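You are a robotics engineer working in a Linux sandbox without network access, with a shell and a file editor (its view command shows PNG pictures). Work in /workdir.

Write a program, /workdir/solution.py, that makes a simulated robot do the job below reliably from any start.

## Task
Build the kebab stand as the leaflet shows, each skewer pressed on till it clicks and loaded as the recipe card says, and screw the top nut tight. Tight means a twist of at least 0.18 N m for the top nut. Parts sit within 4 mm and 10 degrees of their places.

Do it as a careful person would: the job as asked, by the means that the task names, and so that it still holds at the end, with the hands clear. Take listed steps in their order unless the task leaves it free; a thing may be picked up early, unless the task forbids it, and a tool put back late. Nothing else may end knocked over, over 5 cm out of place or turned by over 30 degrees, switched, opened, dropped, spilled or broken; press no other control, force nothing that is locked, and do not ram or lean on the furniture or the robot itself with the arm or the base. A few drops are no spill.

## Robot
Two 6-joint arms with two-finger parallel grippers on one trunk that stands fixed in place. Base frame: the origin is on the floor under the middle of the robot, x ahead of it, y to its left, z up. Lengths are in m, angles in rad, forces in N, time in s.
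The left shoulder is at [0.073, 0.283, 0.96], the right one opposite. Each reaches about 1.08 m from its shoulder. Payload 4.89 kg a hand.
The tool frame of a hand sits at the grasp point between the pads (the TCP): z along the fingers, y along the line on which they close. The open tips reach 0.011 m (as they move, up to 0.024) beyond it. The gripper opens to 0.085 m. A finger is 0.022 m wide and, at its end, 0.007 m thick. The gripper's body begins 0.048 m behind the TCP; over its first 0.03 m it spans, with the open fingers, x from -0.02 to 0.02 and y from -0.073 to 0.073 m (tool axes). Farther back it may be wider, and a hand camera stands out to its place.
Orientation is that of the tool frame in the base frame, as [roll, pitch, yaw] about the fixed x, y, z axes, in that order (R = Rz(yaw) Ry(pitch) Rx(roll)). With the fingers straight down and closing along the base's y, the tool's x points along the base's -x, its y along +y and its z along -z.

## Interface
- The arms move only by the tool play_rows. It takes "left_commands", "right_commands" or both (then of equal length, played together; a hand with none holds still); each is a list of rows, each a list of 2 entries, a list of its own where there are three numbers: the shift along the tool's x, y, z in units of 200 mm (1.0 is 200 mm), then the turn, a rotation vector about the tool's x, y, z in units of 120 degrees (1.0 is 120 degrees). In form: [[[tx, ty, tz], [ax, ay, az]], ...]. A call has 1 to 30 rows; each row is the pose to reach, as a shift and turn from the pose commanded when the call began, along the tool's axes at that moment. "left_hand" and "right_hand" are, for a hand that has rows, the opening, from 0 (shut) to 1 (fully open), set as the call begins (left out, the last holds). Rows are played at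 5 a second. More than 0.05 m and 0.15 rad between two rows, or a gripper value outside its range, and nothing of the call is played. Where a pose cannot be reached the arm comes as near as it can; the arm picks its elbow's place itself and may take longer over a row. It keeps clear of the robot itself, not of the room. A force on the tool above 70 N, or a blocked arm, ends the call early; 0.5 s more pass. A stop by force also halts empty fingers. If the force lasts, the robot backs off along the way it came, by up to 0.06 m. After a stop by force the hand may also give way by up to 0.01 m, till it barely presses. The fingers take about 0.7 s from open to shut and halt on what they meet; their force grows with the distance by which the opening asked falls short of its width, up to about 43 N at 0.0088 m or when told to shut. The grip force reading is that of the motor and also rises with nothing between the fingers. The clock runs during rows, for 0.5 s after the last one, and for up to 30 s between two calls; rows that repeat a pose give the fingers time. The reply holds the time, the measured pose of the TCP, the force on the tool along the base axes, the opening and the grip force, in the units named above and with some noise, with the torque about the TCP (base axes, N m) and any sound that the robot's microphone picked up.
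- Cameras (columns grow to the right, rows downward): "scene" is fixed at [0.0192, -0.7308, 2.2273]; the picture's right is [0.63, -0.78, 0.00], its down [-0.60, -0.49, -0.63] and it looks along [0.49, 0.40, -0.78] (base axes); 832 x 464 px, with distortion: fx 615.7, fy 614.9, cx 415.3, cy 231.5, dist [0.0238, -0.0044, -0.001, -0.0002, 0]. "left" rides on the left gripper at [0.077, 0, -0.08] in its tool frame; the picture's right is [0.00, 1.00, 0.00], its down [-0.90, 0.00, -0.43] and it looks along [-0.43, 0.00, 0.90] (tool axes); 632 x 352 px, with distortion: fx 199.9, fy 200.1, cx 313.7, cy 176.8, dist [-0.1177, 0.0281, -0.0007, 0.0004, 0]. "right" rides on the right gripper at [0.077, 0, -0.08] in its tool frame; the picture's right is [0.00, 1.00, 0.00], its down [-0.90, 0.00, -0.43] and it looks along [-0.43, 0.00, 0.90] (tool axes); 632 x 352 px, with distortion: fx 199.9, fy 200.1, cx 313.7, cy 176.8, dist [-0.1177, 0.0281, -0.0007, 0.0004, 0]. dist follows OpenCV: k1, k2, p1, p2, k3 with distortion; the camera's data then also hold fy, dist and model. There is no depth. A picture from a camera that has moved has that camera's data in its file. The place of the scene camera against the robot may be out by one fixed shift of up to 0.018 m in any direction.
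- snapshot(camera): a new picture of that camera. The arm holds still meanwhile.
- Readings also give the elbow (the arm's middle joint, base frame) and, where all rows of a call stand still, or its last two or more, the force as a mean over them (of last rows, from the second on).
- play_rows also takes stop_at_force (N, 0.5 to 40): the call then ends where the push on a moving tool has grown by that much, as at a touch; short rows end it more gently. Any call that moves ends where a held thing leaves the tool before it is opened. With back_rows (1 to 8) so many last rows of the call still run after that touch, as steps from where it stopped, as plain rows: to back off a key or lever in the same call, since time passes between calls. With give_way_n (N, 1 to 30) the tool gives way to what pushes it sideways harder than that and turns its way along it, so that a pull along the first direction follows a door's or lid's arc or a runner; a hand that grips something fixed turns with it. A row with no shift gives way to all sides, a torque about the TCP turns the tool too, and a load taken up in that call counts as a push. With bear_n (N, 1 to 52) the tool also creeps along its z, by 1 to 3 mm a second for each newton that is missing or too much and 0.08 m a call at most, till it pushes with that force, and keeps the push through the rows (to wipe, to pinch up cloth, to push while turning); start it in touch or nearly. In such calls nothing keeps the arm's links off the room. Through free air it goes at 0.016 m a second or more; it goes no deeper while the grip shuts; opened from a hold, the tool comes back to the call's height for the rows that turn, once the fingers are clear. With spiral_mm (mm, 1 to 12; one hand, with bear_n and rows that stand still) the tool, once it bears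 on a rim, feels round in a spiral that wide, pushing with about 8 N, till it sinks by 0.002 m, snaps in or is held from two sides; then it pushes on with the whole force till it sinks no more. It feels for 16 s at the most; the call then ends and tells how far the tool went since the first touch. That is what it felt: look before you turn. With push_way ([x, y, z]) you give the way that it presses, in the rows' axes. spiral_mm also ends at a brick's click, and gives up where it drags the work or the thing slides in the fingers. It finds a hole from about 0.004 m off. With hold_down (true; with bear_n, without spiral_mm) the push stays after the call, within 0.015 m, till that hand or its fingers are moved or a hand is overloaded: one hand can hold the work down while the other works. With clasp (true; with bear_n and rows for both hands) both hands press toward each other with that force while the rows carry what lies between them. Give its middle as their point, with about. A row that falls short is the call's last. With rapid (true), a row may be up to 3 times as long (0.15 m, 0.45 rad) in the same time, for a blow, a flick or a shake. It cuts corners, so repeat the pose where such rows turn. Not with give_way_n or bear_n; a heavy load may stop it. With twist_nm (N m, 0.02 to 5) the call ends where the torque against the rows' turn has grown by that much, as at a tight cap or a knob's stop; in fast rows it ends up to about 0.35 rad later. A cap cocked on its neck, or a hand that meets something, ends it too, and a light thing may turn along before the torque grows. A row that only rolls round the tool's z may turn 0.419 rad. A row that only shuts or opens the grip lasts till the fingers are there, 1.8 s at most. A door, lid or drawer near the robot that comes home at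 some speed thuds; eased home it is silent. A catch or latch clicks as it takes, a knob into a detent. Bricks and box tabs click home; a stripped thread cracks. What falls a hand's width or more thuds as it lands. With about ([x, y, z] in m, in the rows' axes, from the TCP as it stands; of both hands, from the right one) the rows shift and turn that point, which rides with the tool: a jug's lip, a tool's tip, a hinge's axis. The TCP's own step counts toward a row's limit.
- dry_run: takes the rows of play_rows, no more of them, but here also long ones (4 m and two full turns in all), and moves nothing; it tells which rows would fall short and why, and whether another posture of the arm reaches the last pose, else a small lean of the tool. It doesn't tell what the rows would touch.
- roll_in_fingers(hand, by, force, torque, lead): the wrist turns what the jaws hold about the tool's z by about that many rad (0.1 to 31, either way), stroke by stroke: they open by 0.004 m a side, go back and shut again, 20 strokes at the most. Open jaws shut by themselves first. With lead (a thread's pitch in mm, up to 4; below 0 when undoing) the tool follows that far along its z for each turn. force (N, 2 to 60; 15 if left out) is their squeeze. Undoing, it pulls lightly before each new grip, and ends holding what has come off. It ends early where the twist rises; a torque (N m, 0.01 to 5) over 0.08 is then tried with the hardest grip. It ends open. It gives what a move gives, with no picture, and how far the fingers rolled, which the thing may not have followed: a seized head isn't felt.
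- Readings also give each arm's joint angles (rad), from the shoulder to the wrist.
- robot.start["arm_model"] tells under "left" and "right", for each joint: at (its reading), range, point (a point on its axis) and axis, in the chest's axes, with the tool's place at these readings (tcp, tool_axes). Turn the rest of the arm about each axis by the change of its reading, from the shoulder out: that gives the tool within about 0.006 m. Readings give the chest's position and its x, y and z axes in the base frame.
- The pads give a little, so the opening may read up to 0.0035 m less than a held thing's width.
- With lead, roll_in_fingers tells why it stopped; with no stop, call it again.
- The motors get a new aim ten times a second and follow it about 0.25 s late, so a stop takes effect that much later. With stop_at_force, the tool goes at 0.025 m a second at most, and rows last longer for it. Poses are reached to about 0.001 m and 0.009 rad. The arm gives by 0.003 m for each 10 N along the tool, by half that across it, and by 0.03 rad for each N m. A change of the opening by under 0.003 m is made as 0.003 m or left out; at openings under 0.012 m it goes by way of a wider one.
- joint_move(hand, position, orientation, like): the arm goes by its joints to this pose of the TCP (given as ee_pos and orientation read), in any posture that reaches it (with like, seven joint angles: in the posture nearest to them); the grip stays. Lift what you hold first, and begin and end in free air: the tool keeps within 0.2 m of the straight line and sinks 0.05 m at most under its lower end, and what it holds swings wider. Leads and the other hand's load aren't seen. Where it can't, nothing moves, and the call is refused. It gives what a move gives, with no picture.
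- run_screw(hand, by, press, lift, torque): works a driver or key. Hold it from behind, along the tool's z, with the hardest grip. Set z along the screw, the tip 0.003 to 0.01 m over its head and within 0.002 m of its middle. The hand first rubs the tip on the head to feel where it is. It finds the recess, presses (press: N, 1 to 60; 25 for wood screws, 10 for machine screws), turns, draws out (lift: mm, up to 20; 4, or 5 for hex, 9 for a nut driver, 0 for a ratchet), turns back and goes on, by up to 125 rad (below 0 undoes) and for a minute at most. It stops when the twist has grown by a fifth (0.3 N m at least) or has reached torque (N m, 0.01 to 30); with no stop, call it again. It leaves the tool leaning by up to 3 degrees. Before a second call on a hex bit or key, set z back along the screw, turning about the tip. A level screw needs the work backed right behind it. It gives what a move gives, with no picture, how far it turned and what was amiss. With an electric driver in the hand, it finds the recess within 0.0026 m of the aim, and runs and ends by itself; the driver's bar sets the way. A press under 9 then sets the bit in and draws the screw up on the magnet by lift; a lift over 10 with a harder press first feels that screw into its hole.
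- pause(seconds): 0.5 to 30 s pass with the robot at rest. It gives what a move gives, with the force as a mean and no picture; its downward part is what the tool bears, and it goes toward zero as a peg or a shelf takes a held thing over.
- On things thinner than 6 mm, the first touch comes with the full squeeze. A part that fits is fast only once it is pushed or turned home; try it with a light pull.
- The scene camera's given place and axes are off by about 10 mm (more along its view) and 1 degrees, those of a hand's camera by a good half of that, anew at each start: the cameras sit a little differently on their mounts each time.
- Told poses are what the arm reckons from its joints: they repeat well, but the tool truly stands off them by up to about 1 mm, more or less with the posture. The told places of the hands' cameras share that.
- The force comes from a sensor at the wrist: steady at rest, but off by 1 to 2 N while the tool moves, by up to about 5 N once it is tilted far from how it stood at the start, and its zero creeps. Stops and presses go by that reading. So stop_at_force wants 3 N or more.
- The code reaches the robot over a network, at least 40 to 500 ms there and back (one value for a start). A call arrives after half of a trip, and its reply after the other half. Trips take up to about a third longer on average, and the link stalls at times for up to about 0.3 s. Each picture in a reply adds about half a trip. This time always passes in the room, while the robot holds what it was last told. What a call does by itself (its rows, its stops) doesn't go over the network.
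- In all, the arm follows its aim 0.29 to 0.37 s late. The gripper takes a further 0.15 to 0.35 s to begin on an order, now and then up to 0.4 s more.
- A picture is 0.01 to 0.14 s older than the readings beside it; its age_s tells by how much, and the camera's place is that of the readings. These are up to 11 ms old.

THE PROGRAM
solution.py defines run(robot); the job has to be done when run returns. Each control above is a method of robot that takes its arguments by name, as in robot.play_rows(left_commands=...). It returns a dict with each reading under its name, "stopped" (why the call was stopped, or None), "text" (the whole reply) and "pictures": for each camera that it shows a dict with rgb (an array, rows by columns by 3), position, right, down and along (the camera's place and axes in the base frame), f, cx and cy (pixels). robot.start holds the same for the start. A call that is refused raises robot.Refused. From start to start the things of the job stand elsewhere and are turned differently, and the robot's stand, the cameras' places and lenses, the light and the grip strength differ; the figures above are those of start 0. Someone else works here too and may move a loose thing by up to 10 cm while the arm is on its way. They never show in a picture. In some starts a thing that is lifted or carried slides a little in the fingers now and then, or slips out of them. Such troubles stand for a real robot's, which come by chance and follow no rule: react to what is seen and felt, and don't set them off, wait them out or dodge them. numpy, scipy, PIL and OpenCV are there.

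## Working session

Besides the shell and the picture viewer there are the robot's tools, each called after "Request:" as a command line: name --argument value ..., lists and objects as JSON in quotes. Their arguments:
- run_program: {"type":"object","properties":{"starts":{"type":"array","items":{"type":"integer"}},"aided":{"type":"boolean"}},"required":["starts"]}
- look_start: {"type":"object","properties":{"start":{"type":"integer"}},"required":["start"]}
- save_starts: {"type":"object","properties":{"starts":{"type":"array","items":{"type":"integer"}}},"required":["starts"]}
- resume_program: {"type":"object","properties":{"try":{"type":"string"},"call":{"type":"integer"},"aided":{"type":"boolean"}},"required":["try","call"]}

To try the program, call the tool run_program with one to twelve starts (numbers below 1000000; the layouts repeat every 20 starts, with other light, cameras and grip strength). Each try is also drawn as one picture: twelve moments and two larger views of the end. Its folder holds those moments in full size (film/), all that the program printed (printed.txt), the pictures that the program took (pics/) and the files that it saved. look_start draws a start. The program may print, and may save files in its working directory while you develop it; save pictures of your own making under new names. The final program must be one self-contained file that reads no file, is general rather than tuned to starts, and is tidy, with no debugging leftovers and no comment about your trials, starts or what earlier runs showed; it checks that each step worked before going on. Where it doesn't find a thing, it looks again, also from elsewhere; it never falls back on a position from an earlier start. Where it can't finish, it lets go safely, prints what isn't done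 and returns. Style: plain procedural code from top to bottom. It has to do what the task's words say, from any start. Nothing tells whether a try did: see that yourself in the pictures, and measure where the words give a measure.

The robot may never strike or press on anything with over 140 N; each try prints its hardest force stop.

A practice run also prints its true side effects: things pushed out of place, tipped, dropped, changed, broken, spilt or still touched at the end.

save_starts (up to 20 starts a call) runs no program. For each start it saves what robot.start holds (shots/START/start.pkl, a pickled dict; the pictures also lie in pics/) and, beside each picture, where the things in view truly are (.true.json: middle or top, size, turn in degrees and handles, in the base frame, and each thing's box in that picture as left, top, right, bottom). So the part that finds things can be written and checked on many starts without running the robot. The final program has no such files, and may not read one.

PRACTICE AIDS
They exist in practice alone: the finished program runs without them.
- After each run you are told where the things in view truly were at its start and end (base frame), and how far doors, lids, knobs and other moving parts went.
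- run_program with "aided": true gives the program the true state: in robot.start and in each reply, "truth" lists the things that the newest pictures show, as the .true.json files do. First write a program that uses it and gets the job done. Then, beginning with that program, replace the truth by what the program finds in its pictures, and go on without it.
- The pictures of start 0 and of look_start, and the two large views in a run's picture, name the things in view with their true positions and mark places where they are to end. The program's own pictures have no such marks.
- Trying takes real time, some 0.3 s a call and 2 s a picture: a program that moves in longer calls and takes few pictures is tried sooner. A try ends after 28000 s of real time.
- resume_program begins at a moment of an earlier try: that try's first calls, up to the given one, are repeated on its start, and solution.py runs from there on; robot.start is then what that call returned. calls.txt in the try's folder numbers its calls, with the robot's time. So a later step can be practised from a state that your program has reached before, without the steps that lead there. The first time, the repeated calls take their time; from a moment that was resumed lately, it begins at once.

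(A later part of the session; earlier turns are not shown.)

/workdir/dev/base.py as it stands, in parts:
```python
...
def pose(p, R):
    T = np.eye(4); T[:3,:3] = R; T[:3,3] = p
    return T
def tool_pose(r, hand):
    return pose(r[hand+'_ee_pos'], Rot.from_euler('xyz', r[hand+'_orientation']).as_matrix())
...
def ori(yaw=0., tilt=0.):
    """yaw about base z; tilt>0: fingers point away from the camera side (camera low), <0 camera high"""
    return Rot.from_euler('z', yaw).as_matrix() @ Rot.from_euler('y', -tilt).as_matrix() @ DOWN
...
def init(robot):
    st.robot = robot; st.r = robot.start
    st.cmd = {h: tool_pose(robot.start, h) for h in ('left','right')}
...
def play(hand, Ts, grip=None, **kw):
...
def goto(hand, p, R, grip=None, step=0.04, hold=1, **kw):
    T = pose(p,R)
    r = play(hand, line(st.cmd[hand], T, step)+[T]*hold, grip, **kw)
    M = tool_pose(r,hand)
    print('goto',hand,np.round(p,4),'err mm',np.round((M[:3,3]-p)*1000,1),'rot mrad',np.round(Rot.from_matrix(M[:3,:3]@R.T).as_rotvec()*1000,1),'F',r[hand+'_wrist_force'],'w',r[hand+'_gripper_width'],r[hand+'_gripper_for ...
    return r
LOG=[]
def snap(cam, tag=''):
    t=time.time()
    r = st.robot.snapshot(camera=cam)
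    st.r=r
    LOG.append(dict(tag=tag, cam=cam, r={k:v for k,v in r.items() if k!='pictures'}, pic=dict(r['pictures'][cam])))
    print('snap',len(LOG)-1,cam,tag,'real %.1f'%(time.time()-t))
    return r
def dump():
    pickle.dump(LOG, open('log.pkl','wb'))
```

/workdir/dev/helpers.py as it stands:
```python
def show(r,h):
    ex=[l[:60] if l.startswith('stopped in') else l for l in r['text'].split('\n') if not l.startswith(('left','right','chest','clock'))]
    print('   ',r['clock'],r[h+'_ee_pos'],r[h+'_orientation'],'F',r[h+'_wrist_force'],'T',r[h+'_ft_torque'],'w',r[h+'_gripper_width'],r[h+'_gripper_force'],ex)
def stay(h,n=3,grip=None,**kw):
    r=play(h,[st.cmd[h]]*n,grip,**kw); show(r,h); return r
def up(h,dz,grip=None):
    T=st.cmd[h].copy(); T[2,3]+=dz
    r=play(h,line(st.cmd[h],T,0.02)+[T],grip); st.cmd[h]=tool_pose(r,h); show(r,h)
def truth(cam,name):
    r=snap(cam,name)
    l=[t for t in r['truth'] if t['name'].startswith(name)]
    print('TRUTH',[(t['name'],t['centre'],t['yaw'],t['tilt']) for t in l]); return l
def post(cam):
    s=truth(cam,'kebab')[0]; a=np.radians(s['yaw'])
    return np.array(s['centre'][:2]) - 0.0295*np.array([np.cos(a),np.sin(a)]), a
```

Request:
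resume_program --try "007_start10" --call 85 --aided true

```text
start 10: the program ran to its end; ended at 383 s after 56 calls; force stops 0; side effects: none; picture: runs/009_start10/film.png
truly, at the start (base frame, m): kebab stand middle [0.79, -0.05, 0.826], turned -90.0 degrees; corn wheel middle [0.669, 0.131, 0.761], turned 28.0 degrees; onion round middle [0.929, 0.049, 0.748], turned 144.0 degrees; courgette round middle [0.969, 0.274, 0.749], turned -19.0 degrees; tomato chunk middle [0.883, 0.496, 0.751], turned 77.0 degrees; courgette round middle [0.868, 0.345, 0.757], turned -114.0 degrees; tomato chunk middle [0.82, 0.183, 0.759], turned 13.0 degrees; corn wheel middle [0.634, 0.029, 0.753], turned 21.0 degrees; onion round middle [0.742, 0.28, 0.756], turned 89.0 degrees; onion round middle [0.693, 0.398, 0.753], turned 10.0 degrees; courgette round middle [0.801, 0.111, 0.755], turned 19.0 degrees; tomato chunk middle [0.804, 0.433, 0.751], turned -27.0 degrees; corn wheel middle [0.664, 0.253, 0.761], turned -164.0 degrees; three-armed holder middle [0.852, -0.359, 0.749], turned -25.0 degrees; butter cup middle [0.779, -0.531, 0.751], turned -178.0 degrees; upright skewer middle [0.692, -0.215, 0.811], turned -85.0 degrees
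truly, at the end (base frame, m): kebab stand middle [0.792, -0.05, 0.826], turned -91.0 degrees; corn wheel middle [0.767, -0.065, 0.807], turned 53.0 degrees; onion round middle [0.929, 0.049, 0.748], turned 144.0 degrees; courgette round middle [0.969, 0.274, 0.749], turned -19.0 degrees; tomato chunk middle [0.883, 0.496, 0.751], turned 77.0 degrees; courgette round middle [0.868, 0.345, 0.757], turned -114.0 degrees; tomato chunk middle [0.82, 0.183, 0.759], turned 13.0 degrees; corn wheel middle [0.765, -0.066, 0.781], turned 44.0 degrees; onion round middle [0.742, 0.28, 0.756], turned 89.0 degrees; onion round middle [0.693, 0.398, 0.753], turned 10.0 degrees; courgette round middle [0.801, 0.111, 0.755], turned 19.0 degrees; tomato chunk middle [0.804, 0.433, 0.751], turned -27.0 degrees; corn wheel middle [0.664, 0.253, 0.761], turned -164.0 degrees; three-armed holder middle [0.787, -0.009, 0.869], turned 29.0 degrees; butter cup middle [0.778, -0.527, 0.751], turned -103.0 degrees; upright skewer middle [0.844, -0.021, 0.817], turned -50.0 degrees
al 1.6 []
snap 13 right pre real 1.3
    209.2 [0.7319, -0.4384, 0.7759] [-3.14, 0.002, 2.709] F [0.2, 0.1, 0.5] T [0.0, 0.03, 0.0] w 0.034 34.1 []
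goto right [ 0.7295 -0.4382  0.96  ] err mm [ 1.8 -0.4  1.1] rot mrad [-2.3 -1.1  3.7] F [0.2, -0.2, -0.4] w 0.034 34.0 stop None t 211.4 real 2.7 []
snap 14 right held real 0.9
goto right [ 0.7907 -0.02    0.96  ] err mm [ 0.4 -0.1 -0.5] rot mrad [-0.6 -0.   4.6] F [0.1, -0.4, -0.2] w 0.034 34.4 stop None t 215.3 real 4.3 []
goto right [ 0.7907 -0.02    0.953 ] err mm [0.5 0.  0. ] rot mrad [-1.6 -2.   4.6] F [0.5, -0.4, 0.2] w 0.034 34.1 stop None t 216.7 real 1.7 []
snap 15 right over real 1.0
goto right [ 0.7907 -0.02    0.93  ] err mm [ 1.3  0.  15.9] rot mrad [-0.6 -4.   4.6] F [2.0, 0.3, -0.5] w 0.034 33.8 stop stopped in row 4 (right hand): the force on the tool changed by as much as was asked; the commanded pose now lies on the row's line, as far along as the tool got t 219.1 real 2.9 []
    219.1 [0.792, -0.02, 0.9459] [-3.141, 0.004, -3.137] F [2.0, 0.3, -0.5] T [0.06, -0.02, -0.02] w 0.034 33.8 ['stopped in row 4 (right hand): the force on the tool changed']
snap 16 right on real 1.6
    221.3 [0.7913, -0.0199, 0.9428] [-3.141, 0.005, -3.137] F [3.3, 0.2, -0.1] T [0.06, -0.03, 0.0] w 0.034 33.6 []
    252.0 [0.7909, -0.0192, 0.9412] [-3.135, 0.0, -3.136] F [0.0, -0.4, 0.5] T [0.05, 0.02, -0.01] w 0.0492 0.1 ['fingers rolled: 6.283', 'strokes: 4']
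snap 17 right kebab real 1.1
TRUTH [('kebab stand', [0.791, -0.049, 0.826], -90.0, 0)]
    282.6 [0.7919, -0.0192, 0.9406] [-3.117, 0.0, -3.131] F [0.1, 0.0, -0.3] T [-0.01, 0.03, -0.03] w 0.0496 0.0 ['fingers rolled: 6.283', 'strokes: 4']
snap 18 right kebab real 1.2
TRUTH [('kebab stand', [0.791, -0.049, 0.826], -91.0, 0)]
    315.7 [0.7919, -0.019, 0.9388] [-3.117, 0.004, -3.14] F [0.0, 0.0, -0.2] T [-0.01, 0.0, -0.02] w 0.0504 0.0 ['fingers rolled: 6.283', 'strokes: 4']
snap 19 right kebab real 1.2
TRUTH [('kebab stand', [0.792, -0.049, 0.826], -91.0, 0)]
    348.8 [0.7928, -0.0195, 0.9372] [-3.117, 0.005, 3.142] F [-0.2, -0.2, 0.0] T [0.01, 0.0, -0.02] w 0.0504 0.0 ['fingers rolled: 6.283', 'strokes: 4']
snap 20 right kebab real 1.0
TRUTH [('kebab stand', [0.792, -0.05, 0.826], -91.0, 0)]
    382.0 [0.7925, -0.0198, 0.936] [-3.115, 0.004, 3.14] F [0.8, 0.0, -0.7] T [-0.01, 0.11, -0.03] w 0.0504 0.2 ['fingers rolled: 6.283', 'strokes: 4']
snap 21 right kebab real 1.1
TRUTH [('kebab stand', [0.792, -0.05, 0.826], -91.0, 0)]
snap 22 right rolled real 0.8
```

```bash
cd /workdir/runs/009*; grep -v '^snap' printed.txt | grep -v "^goto.*stop None" | cut -c1-450; cat calls.txt | tail -12
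```

```text
TRUTH [('kebab stand', [0.791, -0.049, 0.826], -90.0, 0)]
    160.4 [0.8471, -0.3704, 0.7698] [-3.142, -0.002, -3.051] F [0.5, 0.2, 0.7] T [-0.02, 0.17, -0.01] w 0.024 33.8 []
goto right [ 0.7907 -0.02    0.885 ] err mm [0.9 0.1 4.7] rot mrad [3.  1.2 0.4] F [0.4, -0.8, 0.8] w 0.024 34.1 stop stopped in row 13 (right hand): the force on the tool changed by as much as was asked; the commanded pose now lies on the row's line, as far along as the tool got t 171.8 real 6.0 []
    171.8 [0.7916, -0.0199, 0.8897] [3.139, 0.002, -2.094] F [0.4, -0.8, 0.8] T [0.07, 0.09, 0.0] w 0.024 34.1 ['stopped in row 13 (right hand): the force on the tool change']
    174.0 [0.7916, -0.0199, 0.8898] [3.139, 0.002, -2.094] F [0.6, -0.5, 0.1] T [0.05, 0.09, 0.01] w 0.038 0.1 []
    175.7 [0.7916, -0.0199, 0.9505] [3.139, 0.002, -2.094] F [0.1, -0.3, -0.3] T [0.03, 0.03, -0.01] w 0.038 0.1 []
TRUTH [('three-armed holder', [0.785, -0.009, 0.869], 30.0, 0)]
TRUTH [('kebab stand', [0.791, -0.049, 0.826], -90.0, 0)]
    185.1 [0.7782, -0.5312, 0.7693] [-3.138, -0.003, 3.138] F [0.5, -0.1, 0.3] T [0.02, 0.08, -0.01] w 0.0536 20.4 []
goto right [ 0.779 -0.531  0.96 ] err mm [-0.2  0.9  0.7] rot mrad [-5.6 -4.  -3.6] F [0.2, -0.3, 0.5] w 0.0484 0.0 stop stopped in row 6 (right hand): the held thing left the tool; the commanded pose is now the measured one t 186.9 real 2.5 []
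    196.2 [0.7905, -0.0197, 0.8991] [3.14, -0.002, 3.138] F [0.5, 0.0, 0.5] T [0.0, 0.09, 0.0] w 0.0484 0.0 []
    198.4 [0.7904, -0.0198, 0.8992] [3.14, -0.002, 3.138] F [0.5, -0.2, 0.4] T [0.01, 0.08, 0.01] w 0.068 0.0 []
    200.3 [0.79, -0.02, 0.9596] [3.14, -0.002, 3.138] F [0.6, -0.4, -0.3] T [0.05, 0.1, -0.01] w 0.0684 0.2 []
TRUTH [('butter cup', [0.778, -0.527, 0.751], -103.0, 0)]
TRUTH [('kebab stand', [0.791, -0.049, 0.826], -90.0, 0)]
    209.2 [0.7319, -0.4384, 0.7759] [-3.14, 0.002, 2.709] F [0.2, 0.1, 0.5] T [0.0, 0.03, 0.0] w 0.034 34.1 []
goto right [ 0.7907 -0.02    0.93  ] err mm [ 1.3  0.  15.9] rot mrad [-0.6 -4.   4.6] F [2.0, 0.3, -0.5] w 0.034 33.8 stop stopped in row 4 (right hand): the force on the tool changed by as much as was asked; the commanded pose now lies on the row's line, as far along as the tool got t 219.1 real 2.9 []
    219.1 [0.792, -0.02, 0.9459] [-3.141, 0.004, -3.137] F [2.0, 0.3, -0.5] T [0.06, -0.02, -0.02] w 0.034 33.8 ['stopped in row 4 (right hand): the force on the tool changed']
    221.3 [0.7913, -0.0199, 0.9428] [-3.141, 0.005, -3.137] F [3.3, 0.2, -0.1] T [0.06, -0.03, 0.0] w 0.034 33.6 []
    252.0 [0.7909, -0.0192, 0.9412] [-3.135, 0.0, -3.136] F [0.0, -0.4, 0.5] T [0.05, 0.02, -0.01] w 0.0492 0.1 ['fingers rolled: 6.283', 'strokes: 4']
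TRUTH [('kebab stand', [0.791, -0.049, 0.826], -90.0, 0)]
    282.6 [0.7919, -0.0192, 0.9406] [-3.117, 0.0, -3.131] F [0.1, 0.0, -0.3] T [-0.01, 0.03, -0.03] w 0.0496 0.0 ['fingers rolled: 6.283', 'strokes: 4']
TRUTH [('kebab stand', [0.791, -0.049, 0.826], -91.0, 0)]
    315.7 [0.7919, -0.019, 0.9388] [-3.117, 0.004, -3.14] F [0.0, 0.0, -0.2] T [-0.01, 0.0, -0.02] w 0.0504 0.0 ['fingers rolled: 6.283', 'strokes: 4']
TRUTH [('kebab stand', [0.792, -0.049, 0.826], -91.0, 0)]
    348.8 [0.7928, -0.0195, 0.9372] [-3.117, 0.005, 3.142] F [-0.2, -0.2, 0.0] T [0.01, 0.0, -0.02] w 0.0504 0.0 ['fingers rolled: 6.283', 'strokes: 4']
TRUTH [('kebab stand', [0.792, -0.05, 0.826], -91.0, 0)]
    382.0 [0.7925, -0.0198, 0.936] [-3.115, 0.004, 3.14] F [0.8, 0.0, -0.7] T [-0.01, 0.11, -0.03] w 0.0504 0.2 ['fingers rolled: 6.283', 'strokes: 4']
TRUTH [('kebab stand', [0.792, -0.05, 0.826], -91.0, 0)]
130 221.3 s play_rows
131 252.0 s roll_in_fingers
132 252.4 s snapshot
133 282.6 s roll_in_fingers
134 282.9 s snapshot
135 315.7 s roll_in_fingers
136 316.1 s snapshot
137 348.8 s roll_in_fingers
138 349.1 s snapshot
139 382.0 s roll_in_fingers
140 382.4 s snapshot
141 383.0 s snapshot
```

```bash
cd /workdir/dev; sed -n 96,110p ../runs/009*/calls.txt; cat > e7.py <<'E'
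def run(robot):
    robot.start=robot.pause(seconds=0.5)
    init(robot)
    h='right'
    c,a=post(h)
    c=c+[-0.0003,-0.0005]
    R=ori(0)
    for k in range(3):
        goto(h,[0.78,-0.5,0.96],R,grip=0.85)
        hp=truth(h,'butter')[0]['centre'][:2]
        goto(h,[*hp,0.96],R,grip=0.85)
        goto(h,[*hp,0.766],R); snap(h,'pre')
        stay(h,1,grip=0.048/0.085); 
        r=goto(h,[*hp,0.96],R,step=0.02); snap(h,'held')
        if not r['stopped']: break
    goto(h,[*c,0.96],R); goto(h,[*c,0.946],R); snap(h,'over')
    r=goto(h,[*c,0.895],R,step=0.005,hold=0,stop_at_force=4); show(r,h); snap(h,'on')
    stay(h,1,grip=0.8); up(h,0.06); truth(h,'butter'); c,a=post(h)
    c=c+[-0.0003,-0.0005]
    hp=[0.7295,-0.4382]
    R=ori(np.radians(-25))
    goto(h,[*hp,0.96],R,grip=0.6)
    goto(h,[*hp,0.775],R); snap(h,'pre')
    stay(h,1,grip=0.0); 
    goto(h,[*hp,0.96],R); snap(h,'held')
    R=ori(0)
    goto('left',[0.70,0.25,1.05],ori(-1.57,0.3))
    goto('left',[0.79,0.13,0.96],ori(-1.57,0.9))
    goto(h,[*c,0.96],R); goto(h,[*c,0.953],R); snap(h,'over')
    r=goto(h,[*c,0.93],R,step=0.003,hold=0,stop_at_force=4); show(r,h); snap(h,'on')
    r=stay(h,3,bear_n=5); snap('left','start')
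    for k in range(8):
        r=robot.roll_in_fingers(hand=h,by=6.28,force=15,torque=0.25,lead=1.0); show(r,h); post('left')
        if abs(r['fingers rolled']-6.28)>0.1: break
    snap(h,'rolled')
    dump()
E
cat base.py helpers.py e7.py > ../solution.py
```

```text
96 167.6 s play_rows
97 167.9 s snapshot
98 171.8 s play_rows
99 172.2 s snapshot
100 174.0 s play_rows
101 175.7 s play_rows
102 176.1 s snapshot
103 176.7 s snapshot
104 180.7 s play_rows
105 182.9 s play_rows
106 183.3 s snapshot
107 185.1 s play_rows
108 186.9 s play_rows
109 187.3 s snapshot
110 191.3 s play_rows
```

Request:
resume_program --try "009_start10" --call 103 --aided true

```text
start 10: the program ran to its end; ended at 438 s after 49 calls; force stops 0; side effects: none; picture: runs/010_start10/film.png
truly, at the start (base frame, m): kebab stand middle [0.79, -0.05, 0.826], turned -90.0 degrees; corn wheel middle [0.669, 0.131, 0.761], turned 28.0 degrees; onion round middle [0.929, 0.049, 0.748], turned 144.0 degrees; courgette round middle [0.969, 0.274, 0.749], turned -19.0 degrees; tomato chunk middle [0.883, 0.496, 0.751], turned 77.0 degrees; courgette round middle [0.868, 0.345, 0.757], turned -114.0 degrees; tomato chunk middle [0.82, 0.183, 0.759], turned 13.0 degrees; corn wheel middle [0.634, 0.029, 0.753], turned 21.0 degrees; onion round middle [0.742, 0.28, 0.756], turned 89.0 degrees; onion round middle [0.693, 0.398, 0.753], turned 10.0 degrees; courgette round middle [0.801, 0.111, 0.755], turned 19.0 degrees; tomato chunk middle [0.804, 0.433, 0.751], turned -27.0 degrees; corn wheel middle [0.664, 0.253, 0.761], turned -164.0 degrees; three-armed holder middle [0.852, -0.359, 0.749], turned -25.0 degrees; butter cup middle [0.779, -0.531, 0.751], turned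 -178.0 degrees; upright skewer middle [0.692, -0.215, 0.811], turned -85.0 degrees
truly, at the end (base frame, m): kebab stand middle [0.787, -0.047, 0.826], turned -93.0 degrees; corn wheel middle [0.761, -0.062, 0.807], turned 51.0 degrees; onion round middle [0.929, 0.049, 0.748], turned 144.0 degrees; courgette round middle [0.969, 0.274, 0.749], turned -19.0 degrees; courgette round middle [0.868, 0.345, 0.757], turned -114.0 degrees; tomato chunk middle [0.82, 0.183, 0.759], turned 13.0 degrees; corn wheel middle [0.759, -0.062, 0.781], turned 43.0 degrees; onion round middle [0.742, 0.28, 0.756], turned 89.0 degrees; courgette round middle [0.801, 0.111, 0.755], turned 19.0 degrees; tomato chunk middle [0.804, 0.433, 0.751], turned -27.0 degrees; corn wheel middle [0.664, 0.253, 0.761], turned -164.0 degrees; three-armed holder middle [0.783, -0.007, 0.869], turned 27.0 degrees; butter cup middle [0.788, -0.018, 0.889], turned 179.0 degrees; upright skewer middle [0.84, -0.021, 0.817], turned -52.0 degrees; upright skewer middle [0.765, 0.028, 0.816], turned -112.0 degrees; upright skewer middle [0.76, -0.062, 0.816], turned -61.0 degrees
] w 0.0336 33.3 stop None t 228.8 real 1.2 []
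snap 10 right over real 0.8
goto right [ 0.7907 -0.02    0.93  ] err mm [ 0.6  0.3 11.3] rot mrad [-0.6 -2.   1.6] F [0.8, -0.1, 0.6] w 0.0336 33.3 stop stopped in row 6 (right hand): the force on the tool changed by as much as was asked; the commanded pose now lies on the row's line, as far along as the tool got t 231.6 real 2.9 []
    231.6 [0.7913, -0.0197, 0.9413] [-3.141, 0.002, -3.14] F [0.8, -0.1, 0.6] T [0.04, 0.09, -0.01] w 0.0336 33.3 ['stopped in row 6 (right hand): the force on the tool changed']
snap 11 right on real 1.2
    233.7 [0.7912, -0.0197, 0.9413] [-3.141, 0.003, -3.14] F [2.5, 2.4, 5.0] T [-0.04, 0.14, -0.01] w 0.0336 33.8 []
snap 12 left start real 2.4
    264.1 [0.7902, -0.02, 0.941] [-3.141, -0.002, -3.137] F [0.3, -0.3, 0.2] T [0.03, 0.05, -0.03] w 0.0492 0.1 ['fingers rolled: 6.283', 'strokes: 4']
snap 13 left kebab real 1.5
TRUTH [('kebab stand', [0.791, -0.049, 0.826], -90.0, 0)]
    295.2 [0.7901, -0.0198, 0.9408] [3.131, -0.009, -3.134] F [0.0, -0.5, -0.1] T [0.05, -0.01, -0.01] w 0.0492 0.1 ['fingers rolled: 6.283', 'strokes: 4']
snap 14 left kebab real 1.4
TRUTH [('kebab stand', [0.791, -0.049, 0.826], -90.0, 0)]
    327.1 [0.7903, -0.0195, 0.9404] [3.135, -0.007, -3.128] F [0.8, -0.3, -0.5] T [0.04, 0.11, -0.03] w 0.0492 0.1 ['fingers rolled: 6.283', 'strokes: 4']
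snap 15 left kebab real 1.4
TRUTH [('kebab stand', [0.79, -0.049, 0.826], -89.0, 0)]
    359.6 [0.7897, -0.0192, 0.9389] [3.133, -0.005, -3.117] F [0.2, -0.2, -0.2] T [0.02, 0.03, -0.04] w 0.0504 0.1 ['fingers rolled: 6.283', 'strokes: 4']
snap 16 left kebab real 1.4
TRUTH [('kebab stand', [0.79, -0.049, 0.826], -90.0, 0)]
    391.2 [0.7894, -0.019, 0.9386] [3.135, -0.007, -3.12] F [0.9, -0.3, 0.3] T [0.03, 0.14, -0.03] w 0.0504 0.1 ['fingers rolled: 6.283', 'strokes: 4']
snap 17 left kebab real 1.3
TRUTH [('kebab stand', [0.79, -0.048, 0.826], -90.0, 0)]
    422.9 [0.7887, -0.0179, 0.9386] [3.136, -0.005, -3.117] F [0.0, -0.3, 0.7] T [0.03, 0.02, -0.03] w 0.0504 0.1 ['fingers rolled: 6.283', 'strokes: 4']
snap 18 left kebab real 1.3
TRUTH [('kebab stand', [0.789, -0.047, 0.826], -90.0, 0)]
    436.9 [0.7886, -0.0181, 0.9385] [3.14, -0.007, 2.859] F [0.5, -0.8, 0.6] T [0.09, 0.08, -0.04] w 0.0504 0.1 ['fingers rolled: 0.157', 'strokes: 2', 'stopped: the twist at the wrist rose to the torque asked for']
snap 19 left kebab real 0.9
TRUTH [('kebab stand', [0.787, -0.047, 0.826], -93.0, 0)]
snap 20 right rolled real 1.0
```

```bash
cd /workdir/runs/010*; grep -v '^snap' printed.txt | grep -v "^goto.*stop None" | cut -c1-450; cat calls.txt | tail -8
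```

```text
TRUTH [('kebab stand', [0.791, -0.049, 0.826], -90.0, 0)]
TRUTH [('butter cup', [0.779, -0.531, 0.751], -178.0, 0)]
    189.3 [0.7786, -0.531, 0.7678] [-3.138, 0.0, 3.14] F [0.4, 0.0, 0.1] T [-0.01, 0.07, -0.01] w 0.0536 19.8 []
goto right [ 0.7907 -0.02    0.895 ] err mm [-0.3  0.5 10.5] rot mrad [-3.6  0.  -1.6] F [0.4, -0.1, 0.7] w 0.0536 19.5 stop stopped in row 11 (right hand): the force on the tool changed by as much as was asked; the commanded pose now lies on the row's line, as far along as the tool got t 201.9 real 4.3 []
    201.9 [0.7904, -0.0195, 0.9055] [-3.138, 0.0, 3.14] F [0.4, -0.1, 0.7] T [0.01, 0.06, 0.0] w 0.0536 19.5 ['stopped in row 11 (right hand): the force on the tool change']
    204.1 [0.7903, -0.0195, 0.9055] [-3.138, 0.0, 3.14] F [0.4, -0.4, 0.5] T [0.05, 0.06, 0.0] w 0.0684 0.1 []
    206.0 [0.7904, -0.0195, 0.9656] [-3.138, 0.0, 3.14] F [0.5, -0.5, 0.1] T [0.07, 0.09, -0.02] w 0.0684 0.0 []
TRUTH [('butter cup', [0.791, -0.02, 0.889], -177.0, 0)]
TRUTH [('kebab stand', [0.791, -0.049, 0.826], -90.0, 0)]
    215.1 [0.7301, -0.4385, 0.7752] [-3.14, -0.005, 2.712] F [0.4, 0.1, 0.6] T [0.01, 0.07, 0.0] w 0.034 33.7 []
goto right [ 0.7907 -0.02    0.93  ] err mm [ 0.6  0.3 11.3] rot mrad [-0.6 -2.   1.6] F [0.8, -0.1, 0.6] w 0.0336 33.3 stop stopped in row 6 (right hand): the force on the tool changed by as much as was asked; the commanded pose now lies on the row's line, as far along as the tool got t 231.6 real 2.9 []
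    231.6 [0.7913, -0.0197, 0.9413] [-3.141, 0.002, -3.14] F [0.8, -0.1, 0.6] T [0.04, 0.09, -0.01] w 0.0336 33.3 ['stopped in row 6 (right hand): the force on the tool changed']
    233.7 [0.7912, -0.0197, 0.9413] [-3.141, 0.003, -3.14] F [2.5, 2.4, 5.0] T [-0.04, 0.14, -0.01] w 0.0336 33.8 []
    264.1 [0.7902, -0.02, 0.941] [-3.141, -0.002, -3.137] F [0.3, -0.3, 0.2] T [0.03, 0.05, -0.03] w 0.0492 0.1 ['fingers rolled: 6.283', 'strokes: 4']
TRUTH [('kebab stand', [0.791, -0.049, 0.826], -90.0, 0)]
    295.2 [0.7901, -0.0198, 0.9408] [3.131, -0.009, -3.134] F [0.0, -0.5, -0.1] T [0.05, -0.01, -0.01] w 0.0492 0.1 ['fingers rolled: 6.283', 'strokes: 4']
TRUTH [('kebab stand', [0.791, -0.049, 0.826], -90.0, 0)]
    327.1 [0.7903, -0.0195, 0.9404] [3.135, -0.007, -3.128] F [0.8, -0.3, -0.5] T [0.04, 0.11, -0.03] w 0.0492 0.1 ['fingers rolled: 6.283', 'strokes: 4']
TRUTH [('kebab stand', [0.79, -0.049, 0.826], -89.0, 0)]
    359.6 [0.7897, -0.0192, 0.9389] [3.133, -0.005, -3.117] F [0.2, -0.2, -0.2] T [0.02, 0.03, -0.04] w 0.0504 0.1 ['fingers rolled: 6.283', 'strokes: 4']
TRUTH [('kebab stand', [0.79, -0.049, 0.826], -90.0, 0)]
    391.2 [0.7894, -0.019, 0.9386] [3.135, -0.007, -3.12] F [0.9, -0.3, 0.3] T [0.03, 0.14, -0.03] w 0.0504 0.1 ['fingers rolled: 6.283', 'strokes: 4']
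TRUTH [('kebab stand', [0.79, -0.048, 0.826], -90.0, 0)]
    422.9 [0.7887, -0.0179, 0.9386] [3.136, -0.005, -3.117] F [0.0, -0.3, 0.7] T [0.03, 0.02, -0.03] w 0.0504 0.1 ['fingers rolled: 6.283', 'strokes: 4']
TRUTH [('kebab stand', [0.789, -0.047, 0.826], -90.0, 0)]
    436.9 [0.7886, -0.0181, 0.9385] [3.14, -0.007, 2.859] F [0.5, -0.8, 0.6] T [0.09, 0.08, -0.04] w 0.0504 0.1 ['fingers rolled: 0.157', 'strokes: 2', 'stopped: the twist at the wrist rose to the torque asked for']
TRUTH [('kebab stand', [0.787, -0.047, 0.826], -93.0, 0)]
145 360.0 s snapshot
146 391.2 s roll_in_fingers
147 391.6 s snapshot
148 422.9 s roll_in_fingers
149 423.3 s snapshot
150 436.9 s roll_in_fingers
151 437.2 s snapshot
152 437.8 s snapshot
```

```bash
cd /workdir/dev; cat > e8.py <<'E'
def goto5(h,p,cur):
    p=np.array(p,float); a=cur[h]
    n=int(max(1,np.ceil(np.linalg.norm(p[:3]-a[:3])/0.04),np.ceil(np.hypot(*(p[3:]-a[3:]))/0.13)))
    Ts=[pose(q[:3],ori(q[3],q[4])) for q in np.linspace(a,p,n+1)[1:]]
    r=play(h,Ts+Ts[-1:]); cur[h]=p
    e=np.linalg.norm(np.array(r[h+'_ee_pos'])-p[:3])
    if e>0.002 or r['stopped']: print('ERR',h,p,e,r['stopped'])
    return r
def run(robot):
    init(robot)
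    cur={h:np.array([*robot.start[h+'_ee_pos'],0,0]) for h in('left','right')}
    goto5('left',[0.5,0.5,1.05,0,0],cur)
    for p in ([0.68,-0.52,1.03,0,0],[0.78,-0.32,1.0,0,0],[0.70,-0.12,1.03,0,0.1],[0.72,0.02,1.0,-0.9,0],[0.72,0.02,0.98,-1.9,-0.1],[0.72,0.05,0.98,0,0.35],[0.72,0.05,0.98,1.2,0.],[0.74,0.05,0.98,2.2,-0.1],[0.78,0.05,0.98,3.0,-0.5]):
        r=goto5('right',p,cur); snap('right',str(p)); LOG[-1]['T']=tool_pose(r,'right'); LOG[-1]['q']=r['right_joint angles']
    goto5('right',[0.5,-0.5,1.05,0,0],cur)
    for p in ([0.68,0.42,1.03,0,0],[0.74,0.28,1.0,0.9,0],[0.76,0.25,0.98,1.9,-0.1],[0.78,0.15,1.02,0,0.75],[0.76,0.05,1.0,0,0.0],[0.76,0.22,0.98,-1.2,0.],[0.78,0.22,0.98,-2.2,-0.1],[0.84,0.22,0.98,-3.0,-0.5]):
        r=goto5('left',p,cur); snap('left',str(p)); LOG[-1]['T']=tool_pose(r,'left'); LOG[-1]['q']=r['left_joint angles']
    dump()
E
cat base.py helpers.py e8.py | sed "s/^    print('snap'.*$//" > ../solution.py
```

```text
(no output)
```

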